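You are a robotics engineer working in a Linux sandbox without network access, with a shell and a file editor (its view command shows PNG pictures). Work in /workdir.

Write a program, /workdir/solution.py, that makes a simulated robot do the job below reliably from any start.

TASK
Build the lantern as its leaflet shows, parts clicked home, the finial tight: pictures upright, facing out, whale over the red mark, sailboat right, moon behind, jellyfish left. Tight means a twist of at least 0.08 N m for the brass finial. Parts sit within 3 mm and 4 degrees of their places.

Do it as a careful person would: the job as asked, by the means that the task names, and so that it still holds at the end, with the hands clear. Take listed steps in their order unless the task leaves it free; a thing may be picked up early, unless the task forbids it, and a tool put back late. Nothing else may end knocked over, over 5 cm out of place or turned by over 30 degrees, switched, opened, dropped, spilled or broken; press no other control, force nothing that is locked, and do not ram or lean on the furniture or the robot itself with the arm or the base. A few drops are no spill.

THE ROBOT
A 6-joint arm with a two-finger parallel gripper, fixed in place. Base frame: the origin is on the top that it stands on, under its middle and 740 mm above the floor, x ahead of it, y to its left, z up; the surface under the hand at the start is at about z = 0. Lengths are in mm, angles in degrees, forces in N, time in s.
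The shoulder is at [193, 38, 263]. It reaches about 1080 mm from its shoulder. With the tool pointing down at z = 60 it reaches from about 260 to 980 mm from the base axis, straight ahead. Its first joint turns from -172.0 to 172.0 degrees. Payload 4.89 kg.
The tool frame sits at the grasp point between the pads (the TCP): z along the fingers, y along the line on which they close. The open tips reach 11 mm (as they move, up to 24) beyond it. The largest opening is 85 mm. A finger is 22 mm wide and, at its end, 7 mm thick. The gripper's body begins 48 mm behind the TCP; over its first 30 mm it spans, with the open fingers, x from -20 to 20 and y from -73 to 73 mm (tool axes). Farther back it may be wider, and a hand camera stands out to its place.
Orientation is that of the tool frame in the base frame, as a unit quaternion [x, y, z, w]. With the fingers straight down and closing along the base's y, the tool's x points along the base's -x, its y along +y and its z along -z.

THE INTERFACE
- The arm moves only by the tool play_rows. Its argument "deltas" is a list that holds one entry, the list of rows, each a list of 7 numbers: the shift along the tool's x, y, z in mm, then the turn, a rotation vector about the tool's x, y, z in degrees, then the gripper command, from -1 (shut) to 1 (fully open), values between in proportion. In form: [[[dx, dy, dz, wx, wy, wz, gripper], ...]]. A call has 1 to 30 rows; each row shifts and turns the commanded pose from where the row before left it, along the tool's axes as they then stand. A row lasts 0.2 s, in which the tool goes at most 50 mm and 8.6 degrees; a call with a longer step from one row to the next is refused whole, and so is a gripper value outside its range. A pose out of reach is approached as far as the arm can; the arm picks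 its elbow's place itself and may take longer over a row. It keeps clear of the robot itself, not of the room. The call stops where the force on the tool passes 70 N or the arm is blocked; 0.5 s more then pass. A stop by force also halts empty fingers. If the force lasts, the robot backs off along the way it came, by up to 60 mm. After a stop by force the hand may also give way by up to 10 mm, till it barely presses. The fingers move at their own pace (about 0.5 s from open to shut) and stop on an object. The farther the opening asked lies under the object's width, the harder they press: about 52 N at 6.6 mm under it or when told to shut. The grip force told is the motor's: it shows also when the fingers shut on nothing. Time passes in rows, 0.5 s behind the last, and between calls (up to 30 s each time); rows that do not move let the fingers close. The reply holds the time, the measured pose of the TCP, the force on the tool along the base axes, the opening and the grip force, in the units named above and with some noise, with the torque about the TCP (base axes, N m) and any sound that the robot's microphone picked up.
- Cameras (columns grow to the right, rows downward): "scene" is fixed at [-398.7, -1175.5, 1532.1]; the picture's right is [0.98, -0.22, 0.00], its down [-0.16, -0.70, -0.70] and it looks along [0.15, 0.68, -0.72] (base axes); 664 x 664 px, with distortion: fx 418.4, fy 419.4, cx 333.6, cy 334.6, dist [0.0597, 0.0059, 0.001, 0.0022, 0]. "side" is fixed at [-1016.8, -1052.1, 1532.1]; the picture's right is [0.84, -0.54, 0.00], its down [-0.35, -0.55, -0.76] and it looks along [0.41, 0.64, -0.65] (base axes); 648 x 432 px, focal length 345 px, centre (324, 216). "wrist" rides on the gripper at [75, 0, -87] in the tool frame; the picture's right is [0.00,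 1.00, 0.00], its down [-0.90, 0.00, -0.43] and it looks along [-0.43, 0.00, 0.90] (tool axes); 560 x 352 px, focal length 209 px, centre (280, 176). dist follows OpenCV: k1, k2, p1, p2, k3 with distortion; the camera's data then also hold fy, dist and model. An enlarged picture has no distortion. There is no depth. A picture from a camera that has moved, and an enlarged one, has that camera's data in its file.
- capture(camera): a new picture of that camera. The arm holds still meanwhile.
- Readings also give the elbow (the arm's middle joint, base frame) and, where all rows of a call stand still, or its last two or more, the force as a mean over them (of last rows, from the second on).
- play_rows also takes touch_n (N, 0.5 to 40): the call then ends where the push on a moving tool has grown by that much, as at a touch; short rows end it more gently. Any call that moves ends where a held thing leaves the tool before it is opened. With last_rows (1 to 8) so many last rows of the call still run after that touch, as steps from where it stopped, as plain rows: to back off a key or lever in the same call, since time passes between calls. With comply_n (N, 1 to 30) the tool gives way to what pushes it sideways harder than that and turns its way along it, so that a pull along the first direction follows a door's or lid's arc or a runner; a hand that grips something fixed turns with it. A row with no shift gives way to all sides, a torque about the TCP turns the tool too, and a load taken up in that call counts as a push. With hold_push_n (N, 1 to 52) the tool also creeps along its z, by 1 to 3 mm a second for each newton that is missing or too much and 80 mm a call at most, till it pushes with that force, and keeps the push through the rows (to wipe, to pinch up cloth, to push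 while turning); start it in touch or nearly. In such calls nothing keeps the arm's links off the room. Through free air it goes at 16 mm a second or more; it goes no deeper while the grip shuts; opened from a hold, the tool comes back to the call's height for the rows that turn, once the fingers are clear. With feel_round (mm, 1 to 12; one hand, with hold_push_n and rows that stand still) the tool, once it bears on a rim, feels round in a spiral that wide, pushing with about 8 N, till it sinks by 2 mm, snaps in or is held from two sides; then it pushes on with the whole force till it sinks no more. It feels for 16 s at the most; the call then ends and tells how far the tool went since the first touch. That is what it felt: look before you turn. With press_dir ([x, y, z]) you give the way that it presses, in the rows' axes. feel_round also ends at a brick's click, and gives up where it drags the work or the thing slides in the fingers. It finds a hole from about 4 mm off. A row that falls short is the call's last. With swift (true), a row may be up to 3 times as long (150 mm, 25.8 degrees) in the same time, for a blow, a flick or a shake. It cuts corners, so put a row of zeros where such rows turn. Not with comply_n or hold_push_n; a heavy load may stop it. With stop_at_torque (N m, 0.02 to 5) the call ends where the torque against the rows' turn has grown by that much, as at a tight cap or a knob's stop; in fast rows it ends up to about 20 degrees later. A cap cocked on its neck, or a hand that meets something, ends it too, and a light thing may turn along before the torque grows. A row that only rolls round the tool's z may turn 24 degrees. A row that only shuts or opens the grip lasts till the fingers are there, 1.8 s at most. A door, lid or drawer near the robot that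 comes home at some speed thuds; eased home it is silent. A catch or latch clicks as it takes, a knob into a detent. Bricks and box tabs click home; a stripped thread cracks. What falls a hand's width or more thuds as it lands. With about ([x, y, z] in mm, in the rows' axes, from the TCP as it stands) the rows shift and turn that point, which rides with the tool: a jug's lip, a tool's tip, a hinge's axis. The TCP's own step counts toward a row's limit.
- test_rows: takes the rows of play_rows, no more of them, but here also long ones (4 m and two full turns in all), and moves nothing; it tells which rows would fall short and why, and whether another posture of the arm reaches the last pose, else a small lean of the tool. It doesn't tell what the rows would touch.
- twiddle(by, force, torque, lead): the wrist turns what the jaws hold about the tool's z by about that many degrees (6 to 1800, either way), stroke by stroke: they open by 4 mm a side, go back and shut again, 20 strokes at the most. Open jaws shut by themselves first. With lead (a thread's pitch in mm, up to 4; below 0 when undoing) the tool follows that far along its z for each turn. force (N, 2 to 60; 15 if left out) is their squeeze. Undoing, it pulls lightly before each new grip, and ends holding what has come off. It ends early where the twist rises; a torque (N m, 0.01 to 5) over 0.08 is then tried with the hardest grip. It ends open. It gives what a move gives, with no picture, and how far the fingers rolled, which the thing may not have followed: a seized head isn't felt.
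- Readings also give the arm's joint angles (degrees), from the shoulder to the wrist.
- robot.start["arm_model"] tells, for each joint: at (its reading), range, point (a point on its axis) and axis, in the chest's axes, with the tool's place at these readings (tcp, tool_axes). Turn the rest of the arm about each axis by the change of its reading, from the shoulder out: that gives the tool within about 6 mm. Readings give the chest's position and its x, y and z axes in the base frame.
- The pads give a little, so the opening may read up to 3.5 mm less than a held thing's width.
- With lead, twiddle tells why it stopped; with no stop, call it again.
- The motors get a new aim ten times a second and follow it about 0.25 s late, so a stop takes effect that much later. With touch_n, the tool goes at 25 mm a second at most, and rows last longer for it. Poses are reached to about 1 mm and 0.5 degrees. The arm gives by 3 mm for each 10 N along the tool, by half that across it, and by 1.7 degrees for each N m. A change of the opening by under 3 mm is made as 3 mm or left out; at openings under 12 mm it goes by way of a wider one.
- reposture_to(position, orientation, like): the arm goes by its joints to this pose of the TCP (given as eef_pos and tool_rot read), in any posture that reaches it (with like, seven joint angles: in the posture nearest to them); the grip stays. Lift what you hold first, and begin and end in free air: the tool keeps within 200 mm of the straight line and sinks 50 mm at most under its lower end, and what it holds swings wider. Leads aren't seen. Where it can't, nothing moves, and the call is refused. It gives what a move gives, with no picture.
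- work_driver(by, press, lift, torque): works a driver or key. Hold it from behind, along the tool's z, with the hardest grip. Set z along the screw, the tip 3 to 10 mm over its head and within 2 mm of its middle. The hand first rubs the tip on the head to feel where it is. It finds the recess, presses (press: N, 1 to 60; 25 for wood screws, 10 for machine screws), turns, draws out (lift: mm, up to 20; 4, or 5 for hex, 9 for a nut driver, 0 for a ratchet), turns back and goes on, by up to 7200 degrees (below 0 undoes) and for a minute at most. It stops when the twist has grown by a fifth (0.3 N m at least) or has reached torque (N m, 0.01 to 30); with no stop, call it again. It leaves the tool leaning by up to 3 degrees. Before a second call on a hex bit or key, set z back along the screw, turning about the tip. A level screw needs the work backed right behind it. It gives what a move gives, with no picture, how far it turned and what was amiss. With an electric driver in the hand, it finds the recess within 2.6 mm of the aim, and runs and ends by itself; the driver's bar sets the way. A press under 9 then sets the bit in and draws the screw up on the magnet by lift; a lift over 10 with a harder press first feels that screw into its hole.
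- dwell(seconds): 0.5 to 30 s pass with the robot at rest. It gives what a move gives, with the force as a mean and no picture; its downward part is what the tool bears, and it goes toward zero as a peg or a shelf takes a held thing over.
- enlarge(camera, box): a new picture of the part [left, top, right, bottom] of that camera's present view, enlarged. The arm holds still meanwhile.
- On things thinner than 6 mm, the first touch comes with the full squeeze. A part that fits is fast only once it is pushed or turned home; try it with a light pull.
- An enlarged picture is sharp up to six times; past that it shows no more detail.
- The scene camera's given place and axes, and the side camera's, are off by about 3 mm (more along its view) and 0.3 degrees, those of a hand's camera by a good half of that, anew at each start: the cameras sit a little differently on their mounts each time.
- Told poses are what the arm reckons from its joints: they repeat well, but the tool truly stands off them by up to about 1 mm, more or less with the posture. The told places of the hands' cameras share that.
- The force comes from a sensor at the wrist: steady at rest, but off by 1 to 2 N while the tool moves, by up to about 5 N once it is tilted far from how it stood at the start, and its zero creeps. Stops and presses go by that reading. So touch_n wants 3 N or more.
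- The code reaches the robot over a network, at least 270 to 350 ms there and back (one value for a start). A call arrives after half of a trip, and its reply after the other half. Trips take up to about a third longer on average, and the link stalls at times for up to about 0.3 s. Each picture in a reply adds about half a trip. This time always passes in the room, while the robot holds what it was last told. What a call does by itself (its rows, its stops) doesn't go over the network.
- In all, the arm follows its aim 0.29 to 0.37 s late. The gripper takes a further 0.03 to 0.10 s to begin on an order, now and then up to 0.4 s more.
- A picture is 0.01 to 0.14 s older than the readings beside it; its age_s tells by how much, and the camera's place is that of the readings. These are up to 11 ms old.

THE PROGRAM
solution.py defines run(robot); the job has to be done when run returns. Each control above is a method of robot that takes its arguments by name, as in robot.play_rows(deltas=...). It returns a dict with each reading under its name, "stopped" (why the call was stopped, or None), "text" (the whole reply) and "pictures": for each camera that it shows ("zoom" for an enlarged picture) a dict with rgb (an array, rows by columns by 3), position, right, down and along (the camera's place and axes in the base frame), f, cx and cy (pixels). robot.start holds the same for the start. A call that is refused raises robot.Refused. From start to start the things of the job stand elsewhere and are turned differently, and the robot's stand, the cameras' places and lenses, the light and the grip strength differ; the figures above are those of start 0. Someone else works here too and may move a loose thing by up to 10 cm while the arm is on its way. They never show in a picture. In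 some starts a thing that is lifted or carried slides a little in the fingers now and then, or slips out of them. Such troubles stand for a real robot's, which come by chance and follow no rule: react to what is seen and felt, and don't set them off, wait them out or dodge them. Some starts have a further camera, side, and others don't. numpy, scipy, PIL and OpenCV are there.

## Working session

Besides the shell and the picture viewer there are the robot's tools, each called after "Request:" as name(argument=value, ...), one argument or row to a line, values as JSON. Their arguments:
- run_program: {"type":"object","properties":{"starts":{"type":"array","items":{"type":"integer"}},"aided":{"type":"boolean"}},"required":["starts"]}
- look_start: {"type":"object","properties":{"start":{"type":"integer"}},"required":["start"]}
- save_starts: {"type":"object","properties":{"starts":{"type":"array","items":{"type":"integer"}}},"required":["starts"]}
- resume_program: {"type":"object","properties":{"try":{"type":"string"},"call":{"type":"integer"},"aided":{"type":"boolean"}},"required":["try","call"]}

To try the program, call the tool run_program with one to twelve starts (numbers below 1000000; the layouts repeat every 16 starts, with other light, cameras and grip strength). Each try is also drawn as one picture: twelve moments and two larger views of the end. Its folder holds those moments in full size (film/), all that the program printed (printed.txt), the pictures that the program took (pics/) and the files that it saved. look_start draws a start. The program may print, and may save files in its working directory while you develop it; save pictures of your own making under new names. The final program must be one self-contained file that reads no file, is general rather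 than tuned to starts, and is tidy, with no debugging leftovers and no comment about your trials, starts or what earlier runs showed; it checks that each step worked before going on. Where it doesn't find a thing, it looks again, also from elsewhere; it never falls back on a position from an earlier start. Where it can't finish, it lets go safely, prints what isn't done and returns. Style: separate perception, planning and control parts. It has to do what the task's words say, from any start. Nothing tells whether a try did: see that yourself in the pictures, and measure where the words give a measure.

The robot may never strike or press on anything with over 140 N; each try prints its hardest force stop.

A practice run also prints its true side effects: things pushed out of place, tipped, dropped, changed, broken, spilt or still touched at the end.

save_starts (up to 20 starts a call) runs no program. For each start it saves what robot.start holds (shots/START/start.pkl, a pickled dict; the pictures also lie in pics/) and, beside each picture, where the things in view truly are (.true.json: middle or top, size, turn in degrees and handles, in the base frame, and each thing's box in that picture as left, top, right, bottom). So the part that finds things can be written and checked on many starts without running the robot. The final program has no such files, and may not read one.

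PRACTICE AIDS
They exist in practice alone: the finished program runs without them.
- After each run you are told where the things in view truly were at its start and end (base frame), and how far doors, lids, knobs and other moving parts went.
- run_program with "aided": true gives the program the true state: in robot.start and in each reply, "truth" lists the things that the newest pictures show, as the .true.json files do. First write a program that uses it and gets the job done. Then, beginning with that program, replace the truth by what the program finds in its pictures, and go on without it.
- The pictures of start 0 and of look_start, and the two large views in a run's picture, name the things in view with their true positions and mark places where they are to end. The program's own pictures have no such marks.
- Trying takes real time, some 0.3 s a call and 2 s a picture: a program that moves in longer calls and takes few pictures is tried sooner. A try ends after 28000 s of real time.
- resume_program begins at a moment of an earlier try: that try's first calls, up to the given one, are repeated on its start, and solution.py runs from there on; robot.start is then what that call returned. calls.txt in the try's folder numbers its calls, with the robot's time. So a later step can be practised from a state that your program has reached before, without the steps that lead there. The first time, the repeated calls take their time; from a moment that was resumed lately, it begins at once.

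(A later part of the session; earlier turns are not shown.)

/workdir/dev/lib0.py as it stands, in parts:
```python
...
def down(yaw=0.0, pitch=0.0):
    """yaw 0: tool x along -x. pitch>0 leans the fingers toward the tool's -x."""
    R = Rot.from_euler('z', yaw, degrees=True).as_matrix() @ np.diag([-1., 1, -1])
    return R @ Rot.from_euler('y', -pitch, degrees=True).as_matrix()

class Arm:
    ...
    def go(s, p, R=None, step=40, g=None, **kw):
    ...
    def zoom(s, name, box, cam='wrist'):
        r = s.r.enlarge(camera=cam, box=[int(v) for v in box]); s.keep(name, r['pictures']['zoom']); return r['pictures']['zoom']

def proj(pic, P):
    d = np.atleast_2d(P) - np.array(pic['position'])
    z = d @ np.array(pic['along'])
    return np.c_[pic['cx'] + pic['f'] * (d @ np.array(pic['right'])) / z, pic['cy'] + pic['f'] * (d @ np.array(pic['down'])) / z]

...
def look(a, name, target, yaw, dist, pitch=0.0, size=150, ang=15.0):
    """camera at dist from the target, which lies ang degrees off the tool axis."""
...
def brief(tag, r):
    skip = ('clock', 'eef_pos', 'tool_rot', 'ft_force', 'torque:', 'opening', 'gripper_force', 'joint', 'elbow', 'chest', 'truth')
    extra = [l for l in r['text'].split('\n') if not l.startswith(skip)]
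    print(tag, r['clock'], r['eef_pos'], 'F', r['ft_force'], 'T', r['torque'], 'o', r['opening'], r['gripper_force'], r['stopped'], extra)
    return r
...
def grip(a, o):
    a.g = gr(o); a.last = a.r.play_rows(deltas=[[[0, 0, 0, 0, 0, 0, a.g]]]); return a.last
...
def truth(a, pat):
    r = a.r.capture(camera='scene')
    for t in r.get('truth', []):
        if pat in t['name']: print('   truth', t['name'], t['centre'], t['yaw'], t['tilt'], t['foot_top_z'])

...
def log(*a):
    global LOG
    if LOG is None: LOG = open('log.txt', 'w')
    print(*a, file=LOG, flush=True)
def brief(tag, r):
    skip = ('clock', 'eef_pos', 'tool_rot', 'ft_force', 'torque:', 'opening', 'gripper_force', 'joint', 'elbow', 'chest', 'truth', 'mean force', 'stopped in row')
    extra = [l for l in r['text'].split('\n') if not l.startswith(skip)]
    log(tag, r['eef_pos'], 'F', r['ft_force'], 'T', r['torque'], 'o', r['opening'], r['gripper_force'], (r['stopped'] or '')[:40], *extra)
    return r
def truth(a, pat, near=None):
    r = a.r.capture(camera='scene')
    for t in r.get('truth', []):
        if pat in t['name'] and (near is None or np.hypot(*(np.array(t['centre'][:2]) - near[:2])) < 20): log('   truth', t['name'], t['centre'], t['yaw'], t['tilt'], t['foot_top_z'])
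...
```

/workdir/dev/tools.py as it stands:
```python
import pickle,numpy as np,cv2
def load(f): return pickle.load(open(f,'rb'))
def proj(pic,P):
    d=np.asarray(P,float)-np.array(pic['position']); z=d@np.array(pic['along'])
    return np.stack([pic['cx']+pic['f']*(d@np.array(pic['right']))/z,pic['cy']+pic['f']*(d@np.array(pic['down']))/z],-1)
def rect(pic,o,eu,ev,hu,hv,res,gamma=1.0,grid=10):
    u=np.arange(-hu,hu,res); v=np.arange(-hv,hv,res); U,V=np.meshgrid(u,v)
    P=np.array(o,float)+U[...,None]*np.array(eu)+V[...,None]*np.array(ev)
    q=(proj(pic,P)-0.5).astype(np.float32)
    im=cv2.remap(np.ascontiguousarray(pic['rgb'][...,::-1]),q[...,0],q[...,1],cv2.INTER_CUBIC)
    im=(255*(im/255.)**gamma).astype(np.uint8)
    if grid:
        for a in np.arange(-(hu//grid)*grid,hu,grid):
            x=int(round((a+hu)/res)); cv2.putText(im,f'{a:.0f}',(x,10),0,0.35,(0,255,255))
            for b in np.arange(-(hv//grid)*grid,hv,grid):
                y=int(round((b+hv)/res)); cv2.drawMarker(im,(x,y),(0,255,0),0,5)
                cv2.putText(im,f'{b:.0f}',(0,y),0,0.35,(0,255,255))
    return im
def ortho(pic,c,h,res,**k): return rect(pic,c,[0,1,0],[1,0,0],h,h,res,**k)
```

View /tmp/m.png

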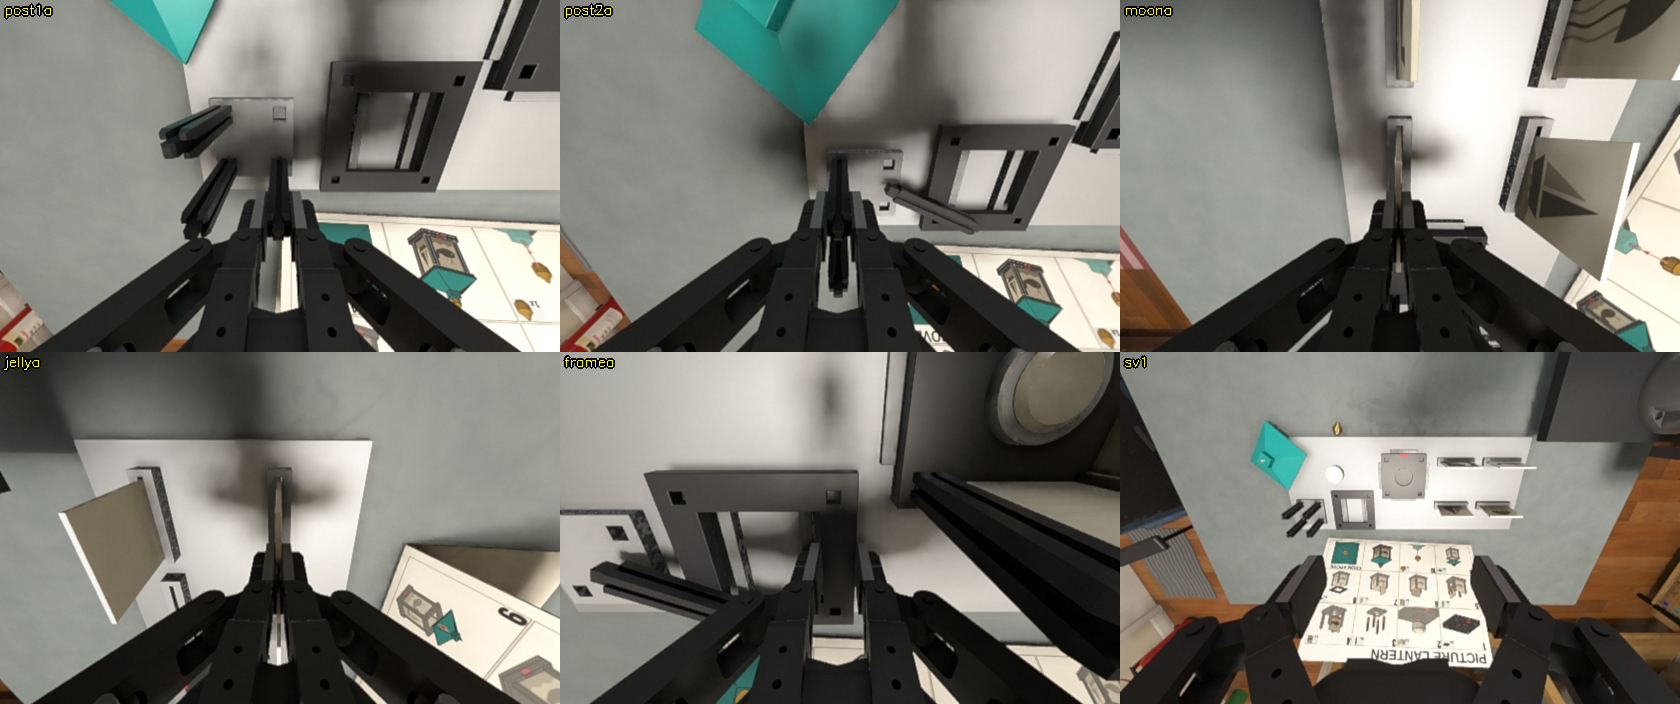

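```bash
cd /workdir; cat dev/lib0.py > solution.py; cat >> solution.py <<'EOF'

def run(robot):
    a = Arm(robot)
    a.go([100, -750, 250], down(0)); 
    sc = robot.capture(camera='scene')['pictures']['scene']
    al = np.array([100, -750, 250]) - sc['position']; yaw = np.degrees(np.arctan2(al[1], al[0])) 
    def side(name, R):
        a.go([100, -750, 250], R); u, v = proj(sc, a.p - 70 * R[:, 2])[0]; a.zoom(name, [u - 56, v - 56, u + 56, v + 56], 'scene')
    for o in (85, 40, 0):
        grip(a, o); side(f'hand{o}', down(yaw - 180))
    side('hand_side', down(yaw - 90))
    a.go([235, -490, 250], down(0))
    for rows in ([[0, 0, 50, 0, 0, 0, 1]], [[0, 0, 0, 0, 0, -120, 1]], [[300, 0, 0, 0, 0, 0, 1]], [[0, 0, 0, 0, -70, 0, 1]]):
        r = robot.test_rows(deltas=[rows]); log({k: v for k, v in r.items() if k != 'truth'})
    grip(a, 36); a.go([235, -446, 141]); brief('grip', grip(a, 0)); truth(a, 'frame')
    for i in range(4):
        brief('pull', a.go(a.p + [0, 0, 1.5])); truth(a, 'frame'); truth(a, 'base')
    brief('down', a.go(a.p + [0, 0, -10], step=2, touch_n=5)); grip(a, 36); a.go([235, -446, 200]); grip(a, 0)
    a.go([245, -449, 160]); brief('frame top', a.go([245, -449, 140], step=1, touch_n=4)); a.go([245, -449, 200])
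    a.go([250, -560, 200]); a.go([250, -575, 45]); brief('plate', a.go([250, -575, 20], step=1, touch_n=4)); a.go([250, -575, 200])
    for c in [(330, -735), (323, -596), (205, -365), (235, -548.5 - 3)]:
        if c[1] == -551.5: continue
        a.go([*c, 100]); a.go([*c, 60]); brief(str(c), a.go([*c, 30], step=1.5, touch_n=4)); a.go([*c, 200])
    grip(a, 85)
    look(a, 'slots', [255, -310, 20], 0, 260, size=190); look(a, 'slots2', [255, -310, 20], -90, 260, size=190)
    look(a, 'rack', [325, -680, 20], 0, 260, size=160); look(a, 'rack2', [325, -680, 20], -90, 260, size=210)
    look(a, 'lant', [235, -490, 100], 0, 260, pitch=25, size=160)
EOF
```

```text
(no output)
```

Request:
resume_program(
  try="runs/007_start1",
  call=249,
  aided=true,
)

```text
start 1: the program ran to its end; ended at 485 s after 83 calls; force stops 2, the hardest at 97 N; side effects: none; picture: runs/008_start1/film.png
truly, at the start (base frame, mm): whale panel middle [200.0, -255.0, 53.0], turned -90.0 degrees; sailboat panel middle [310.0, -365.0, 53.0], turned -90.0 degrees; moon panel middle [200.0, -365.0, 53.0], turned -90.0 degrees; jellyfish panel middle [310.0, -255.0, 53.0], turned -90.0 degrees; lantern top frame middle [323.0, -620.0, 24.0], turned -90.0 degrees; led puck middle [225.0, -605.0, 21.0], turned -90.0 degrees; grooved post middle [307.0, -712.0, 63.0], turned -90.0 degrees; grooved post middle [307.0, -758.0, 63.0], turned -90.0 degrees; grooved post middle [353.0, -712.0, 63.0], turned -90.0 degrees; grooved post middle [353.0, -758.0, 63.0], turned -90.0 degrees; lantern roof middle [210.0, -722.0, 40.0], turned -90.0 degrees; brass finial middle [164.0, -622.0, 21.0], turned 14.0 degrees
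truly, at the end (base frame, mm): whale panel middle [193.0, -490.0, 75.0], turned -90.0 degrees; sailboat panel middle [234.0, -531.0, 77.0], turned 0.0 degrees; moon panel middle [276.0, -490.0, 75.0], turned 90.0 degrees; jellyfish panel middle [234.0, -449.0, 72.0], turned -180.0 degrees; lantern top frame middle [234.0, -487.0, 124.0], turned -90.0 degrees; led puck middle [235.0, -493.0, 32.0], turned -90.0 degrees; grooved post middle [275.0, -449.0, 71.0], turned -90.0 degrees; grooved post middle [276.0, -531.0, 76.0], turned -90.0 degrees; grooved post middle [193.0, -449.0, 71.0], turned -90.0 degrees; grooved post middle [194.0, -531.0, 76.0], turned -90.0 degrees; lantern roof middle [210.0, -722.0, 40.0], turned -90.0 degrees; brass finial middle [164.0, -622.0, 21.0], turned 14.0 degrees; lantern base middle [235.0, -493.0, 22.0], turned -90.0 degrees; slotted jig plate middle [265.0, -490.0, 12.0], turned -90.0 degrees; lantern leaflet middle [525.0, -443.0, 133.0], turned -89.0 degrees; repair jig plate middle [270.0, -490.0, -180.0], turned -90.0 degrees
```

```bash
cd /workdir/runs; d=$(ls | tail -1); cat $d/log.txt | cut -c1-700; cd $d; python3 - <<'EOF'
import sys; sys.path.insert(0,'/workdir/dev')
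from tools import *
from scipy.spatial.transform import Rotation as Rot
ims=[]
for n in ['hand85','hand40','hand0','hand_side']:
    p=load(n+'.pkl'); R=Rot.from_quat(p['rot']).as_matrix()
    ims.append(rect(p,np.array(p['eef'])-60*R[:,2],R[:,1] if n!='hand_side' else R[:,0],R[:,2],110,110,0.45,gamma=.6,grid=20))
cv2.imwrite('/tmp/m.png',np.vstack([np.hstack(ims[:2]),np.hstack(ims[2:])]))
EOF
```

```text
{'stopped': None, 'text': 'every row is in reach', 'every row is in reach': '', 'pictures': {}}
{'stopped': None, 'text': 'would fall short: row 1 (row 1: joint 6 at its end (1 is at the shoulder); short by 2.0 mm and 30.0 degrees; another posture of the arm reaches the last pose)', 'would fall short': 'row 1 (row 1: joint 6 at its end (1 is at the shoulder); short by 2.0 mm and 30.0 degrees; another posture of the arm reaches the last pose)', 'pictures': {}}
{'stopped': None, 'text': "would fall short: row 1 (row 1: the arm would meet the robot's body; short by 47.0 mm and 0.0 degrees; no clear posture reaches the last pose from here; it does with the tool turned by [0.0, 15.0, 0.0] degrees about the base axes)", 'would fall short': "row 1 (row 1: the arm would meet the robot's body; short by 47.0 mm and 0.0 degrees; no clear posture reaches the last pose from here; it does with the tool turned by [0.0, 15.0, 0.0] degrees about the base axes)", 'pictures': {}}
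{'stopped': None, 'text': 'every row is in reach', 'every row is in reach': '', 'pictures': {}}
grip [236.3, -445.7, 142.3] F [-0.1, -1.6, 0.4] T [-0.11, 0.07, 0.01] o 20.8 42.7 
   truth lantern top frame [236.0, -489.0, 121.0] -90.0 1 [116.0, 126.0]
pull [236.3, -445.9, 142.7] F [0.4, -0.9, -1.0] T [-0.04, 0.06, 0.01] o 20.8 43.2 
   truth lantern top frame [236.0, -489.0, 122.0] -90.0 1 [117.0, 127.0]
   truth lantern base [235.0, -490.0, 18.0] -90.0 0 [9.0, 27.0]
pull [236.4, -446.1, 144.6] F [0.7, -1.3, -1.0] T [0.02, 0.09, 0.01] o 20.8 42.3 
   truth lantern top frame [236.0, -490.0, 124.0] -90.0 1 [119.0, 129.0]
   truth lantern base [235.0, -490.0, 18.0] -90.0 0 [9.0, 27.0]
pull [236.2, -446.3, 145.4] F [0.6, -0.6, -0.6] T [0.03, 0.07, 0.01] o 20.8 42.9 
   truth lantern top frame [236.0, -490.0, 125.0] -90.0 1 [120.0, 130.0]
   truth lantern base [235.0, -490.0, 18.0] -90.0 0 [9.0, 27.0]
pull [236.3, -446.3, 147.5] F [0.0, 0.3, -0.4] T [-0.03, 0.0, 0.01] o 20.8 43.5 
   truth lantern top frame [236.0, -490.0, 127.0] -90.0 0 [122.0, 132.0]
   truth lantern base [235.0, -490.0, 18.0] -90.0 0 [9.0, 27.0]
down [236.3, -446.5, 142.2] F [-0.2, 0.3, 0.2] T [-0.06, -0.01, 0.02] o 20.8 43.5 stopped in row 5: the force on the tool 
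frame top [244.8, -448.3, 148.7] F [-0.2, 0.3, 0.7] T [-0.02, -0.05, 0.02] o 0.0 34.7 stopped in row 14: the force on the tool
plate [250.3, -595.5, 64.5] F [-0.2, -1.7, 1.1] T [0.1, -0.03, 0.0] o 0.0 34.7 stopped in row 9: the force on the tool 
(330, -735) [329.9, -736.3, 43.5] F [0.2, 0.5, 0.6] T [-0.08, 0.02, 0.01] o 0.0 34.8 stopped in row 17: the force on the tool
(323, -596) [323.1, -596.2, 43.1] F [0.4, 0.4, 0.8] T [0.0, 0.03, 0.01] o 0.0 34.5 stopped in row 15: the force on the tool
(205, -365) [241.8, -418.5, 149.6] F [-0.1, 0.3, -0.9] T [-0.03, -0.04, 0.0] o 0.0 34.7 stopped in row 3: the force on the tool  stops so far: 2, the hardest at 97 N
```

View /tmp/m.png

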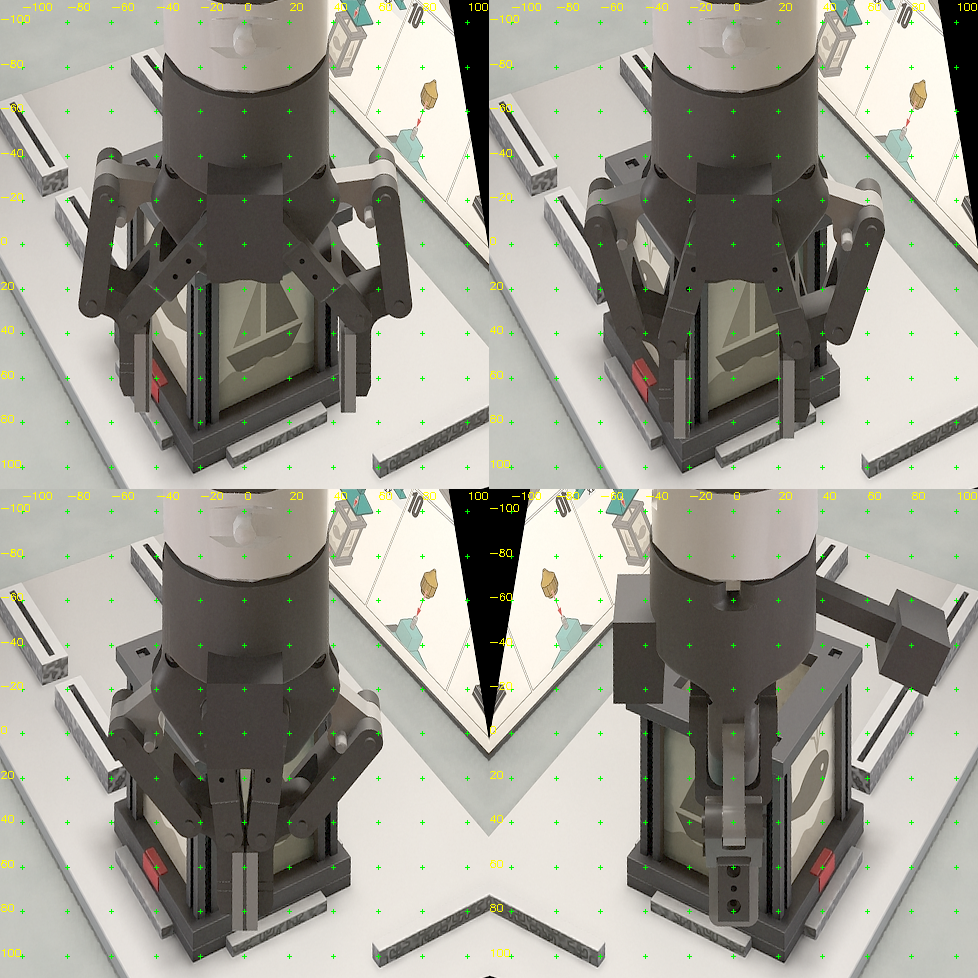

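```bash
cd /workdir; cat dev/lib0.py > solution.py; cat >> solution.py <<'EOF'

def press(a, tag, fmax):
    for i in range(24):
        F = np.array(a.last['ft_force'])
        r = a.go(a.p + [F[0] * .12, F[1] * .12 + .5, -min(3, max(1, (fmax + 2 - F[2]) * .3))])
        if 'heard' in r['text']: brief(tag, r); truth(a, 'frame'); truth(a, 'roof')
        if r['ft_force'][2] > fmax or r['stopped']: break
    brief(tag + ' end', r); truth(a, 'frame')
def run(robot):
    a = Arm(robot)
    a.go([164, -622, 230], down(0)); a.go([235, -490, 230]); grip(a, 0)
    for c in [(276, -457), (194, -457), (194, -524), (276, -524)]:
        a.go([*c, 165]); brief('touch', a.go([*c, 140], step=2, touch_n=5)); press(a, 'corner', 62); a.go([*c, 165], step=10)
    a.go([235, -446, 165]); grip(a, 36); a.go([235, -446, 141]); grip(a, 0); brief('pull', a.go(a.p + [0, 0, 4])); truth(a, 'frame'); truth(a, 'base'); a.go(a.p + [0, 0, -4]); grip(a, 36); a.go([235, -446, 230])
    grip(a, 42); a.go([210, -722, 230]); a.go([210, -722, 72]); grip(a, 0); a.go([210, -722, 220]); a.go([235.5, -490.5, 220]); a.go([235.5, -490.5, 195])
    brief('touch', a.go([235.5, -490.5, 170], step=1.5, touch_n=5)); truth(a, 'roof'); press(a, 'roof', 64); truth(a, 'roof')
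    a.go([235.5, -490.5, a.last['eef_pos'][2]]); 
    for i in range(3):
        brief('pull', a.go(a.p + [0, 0, 1.5])); truth(a, 'roof'); truth(a, 'frame'); truth(a, 'base')
    a.go(a.p + [0, 0, -4.5]); grip(a, 50); a.go([235.5, -490.5, 260]); grip(a, 85)
    look(a, 'slots', [255, -310, 20], 0, 330, size=190); look(a, 'slots2', [255, -310, 20], -90, 330, size=190)
    look(a, 'rack', [325, -680, 20], 0, 330, size=160); look(a, 'rack2', [325, -680, 20], -90, 330, size=210)
    look(a, 'lant', [235, -490, 120], 0, 260, pitch=25, size=160)
    sc = robot.capture(camera='scene')['pictures']['scene']; u, v = proj(sc, [235, -490, 100])[0]; a.zoom('lant_scene', [u - 56, v - 56, u + 56, v + 56], 'scene')
EOF
```

```text
(no output)
```

Request:
resume_program(
  try="runs/007_start1",
  call=249,
  aided=true,
)

```text
start 1: the program ran to its end; ended at 542 s after 138 calls; force stops 0; side effects: none; picture: runs/009_start1/film.png
truly, at the start (base frame, mm): whale panel middle [200.0, -255.0, 53.0], turned -90.0 degrees; sailboat panel middle [310.0, -365.0, 53.0], turned -90.0 degrees; moon panel middle [200.0, -365.0, 53.0], turned -90.0 degrees; jellyfish panel middle [310.0, -255.0, 53.0], turned -90.0 degrees; lantern top frame middle [323.0, -620.0, 24.0], turned -90.0 degrees; led puck middle [225.0, -605.0, 21.0], turned -90.0 degrees; grooved post middle [307.0, -712.0, 63.0], turned -90.0 degrees; grooved post middle [307.0, -758.0, 63.0], turned -90.0 degrees; grooved post middle [353.0, -712.0, 63.0], turned -90.0 degrees; grooved post middle [353.0, -758.0, 63.0], turned -90.0 degrees; lantern roof middle [210.0, -722.0, 40.0], turned -90.0 degrees; brass finial middle [164.0, -622.0, 21.0], turned 14.0 degrees
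truly, at the end (base frame, mm): whale panel middle [195.0, -490.0, 71.0], turned -90.0 degrees; sailboat panel middle [235.0, -531.0, 71.0], turned 0.0 degrees; lantern top frame middle [236.0, -491.0, 121.0], turned -90.0 degrees; grooved post middle [277.0, -531.0, 70.0], turned -90.0 degrees; grooved post middle [195.0, -450.0, 70.0], turned -90.0 degrees; grooved post middle [195.0, -532.0, 70.0], turned -90.0 degrees; lantern roof middle [236.0, -491.0, 149.0], turned -90.0 degrees; brass finial middle [164.0, -622.0, 21.0], turned 14.0 degrees; lantern base middle [236.0, -490.0, 18.0], turned -90.0 degrees; slotted jig plate middle [265.0, -490.0, 12.0], turned -90.0 degrees; lantern leaflet middle [525.0, -443.0, 133.0], turned -89.0 degrees
```

```bash
cd /workdir/runs; d=$(ls | tail -1); cat $d/log.txt | cut -c1-200; cd $d; python3 - <<'EOF'
import sys; sys.path.insert(0,'/workdir/dev')
from tools import *
a=ortho(load('slots.pkl'),[255,-310,19],110,0.3,gamma=.8)
b=ortho(load('rack.pkl'),[325,-680,19],110,0.3,gamma=.8)
c=cv2.resize(cv2.imread('lant_scene.png'),a.shape[:2])
cv2.imwrite('/tmp/m.png',np.hstack([a,b,c]))
EOF
```

```text
touch [277.1, -457.1, 148.8] F [0.0, 0.4, 0.9] T [-0.01, 0.01, 0.01] o 0.0 32.6 stopped in row 12: the force on the tool
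corner end [277.5, -456.4, 148.5] F [-0.2, 0.9, 63.8] T [0.17, 0.22, -0.02] o 0.0 33.0 
   truth lantern top frame [236.0, -491.0, 120.0] -90.0 0 [116.0, 125.0]
touch [194.3, -457.1, 149.0] F [0.0, -0.2, 0.6] T [0.04, -0.01, 0.01] o 0.0 32.6 stopped in row 12: the force on the tool
corner end [193.8, -456.2, 148.3] F [-0.8, 0.5, 63.5] T [0.18, -0.09, 0.03] o 0.0 32.8 
   truth lantern top frame [236.0, -491.0, 120.0] -90.0 0 [116.0, 125.0]
touch [193.3, -524.2, 149.0] F [-0.1, 0.2, 1.0] T [0.03, -0.02, 0.03] o 0.0 32.6 stopped in row 11: the force on the tool
corner end [193.0, -523.9, 148.5] F [-0.9, 0.3, 63.4] T [0.03, -0.04, 0.04] o 0.0 33.1 
   truth lantern top frame [235.0, -492.0, 120.0] -90.0 0 [116.0, 125.0]
touch [276.2, -524.2, 149.1] F [-0.4, 0.6, 0.7] T [-0.04, -0.04, 0.01] o 0.0 33.2 stopped in row 11: the force on the tool
corner end [276.6, -523.9, 148.6] F [-0.3, 0.2, 62.9] T [0.0, 0.04, 0.02] o 0.0 33.3 
   truth lantern top frame [236.0, -492.0, 120.0] -90.0 0 [116.0, 125.0]
pull [235.6, -445.6, 144.4] F [0.3, -1.0, -0.9] T [-0.01, 0.02, 0.02] o 20.8 42.7 
   truth lantern top frame [235.0, -489.0, 125.0] -90.0 1 [119.0, 130.0]
   truth lantern base [236.0, -490.0, 18.0] -90.0 0 [9.0, 28.0]
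touch [235.4, -489.7, 181.9] F [0.0, 0.1, 1.4] T [0.06, 0.0, 0.02] o 25.9 42.7 stopped in row 12: the force on the tool
   truth lantern roof [236.0, -490.0, 150.0] -90.0 0 [119.0, 182.0]
roof [235.5, -489.9, 180.5] F [-0.6, 1.3, 38.3] T [0.25, 0.07, 0.01] o 25.9 43.1  heard: snap
   truth lantern top frame [236.0, -490.0, 120.0] -90.0 0 [116.0, 125.0]
   truth lantern roof [236.0, -490.0, 149.0] -90.0 0 [118.0, 180.0]
roof end [235.5, -489.4, 178.0] F [-1.3, -2.1, 64.9] T [0.3, 0.09, 0.03] o 25.9 43.3 
   truth lantern top frame [236.0, -490.0, 120.0] -90.0 0 [116.0, 125.0]
   truth lantern roof [236.0, -490.0, 149.0] -90.0 0 [118.0, 180.0]
pull [235.5, -490.5, 179.2] F [0.1, -0.1, -0.8] T [0.01, 0.01, 0.01] o 25.9 43.0 
   truth lantern roof [236.0, -490.0, 150.0] -90.0 1 [118.0, 182.0]
   truth lantern top frame [236.0, -490.0, 121.0] -90.0 1 [116.0, 127.0]
   truth lantern base [236.0, -490.0, 18.0] -90.0 0 [9.0, 27.0]
pull [235.5, -490.4, 180.9] F [0.1, -0.1, -0.5] T [0.02, 0.01, 0.01] o 25.9 43.2 
   truth lantern roof [236.0, -490.0, 152.0] -90.0 1 [120.0, 183.0]
   truth lantern top frame [236.0, -490.0, 123.0] -90.0 1 [118.0, 128.0]
   truth lantern base [236.0, -490.0, 18.0] -90.0 0 [9.0, 27.0]
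pull [235.2, -490.5, 182.8] F [0.5, 0.1, -1.0] T [0.0, 0.07, 0.01] o 25.9 43.3 
   truth lantern roof [236.0, -490.0, 153.0] -90.0 1 [122.0, 185.0]
   truth lantern top frame [236.0, -490.0, 125.0] -90.0 1 [120.0, 130.0]
   truth lantern base [236.0, -490.0, 18.0] -90.0 0 [9.0, 27.0]
```

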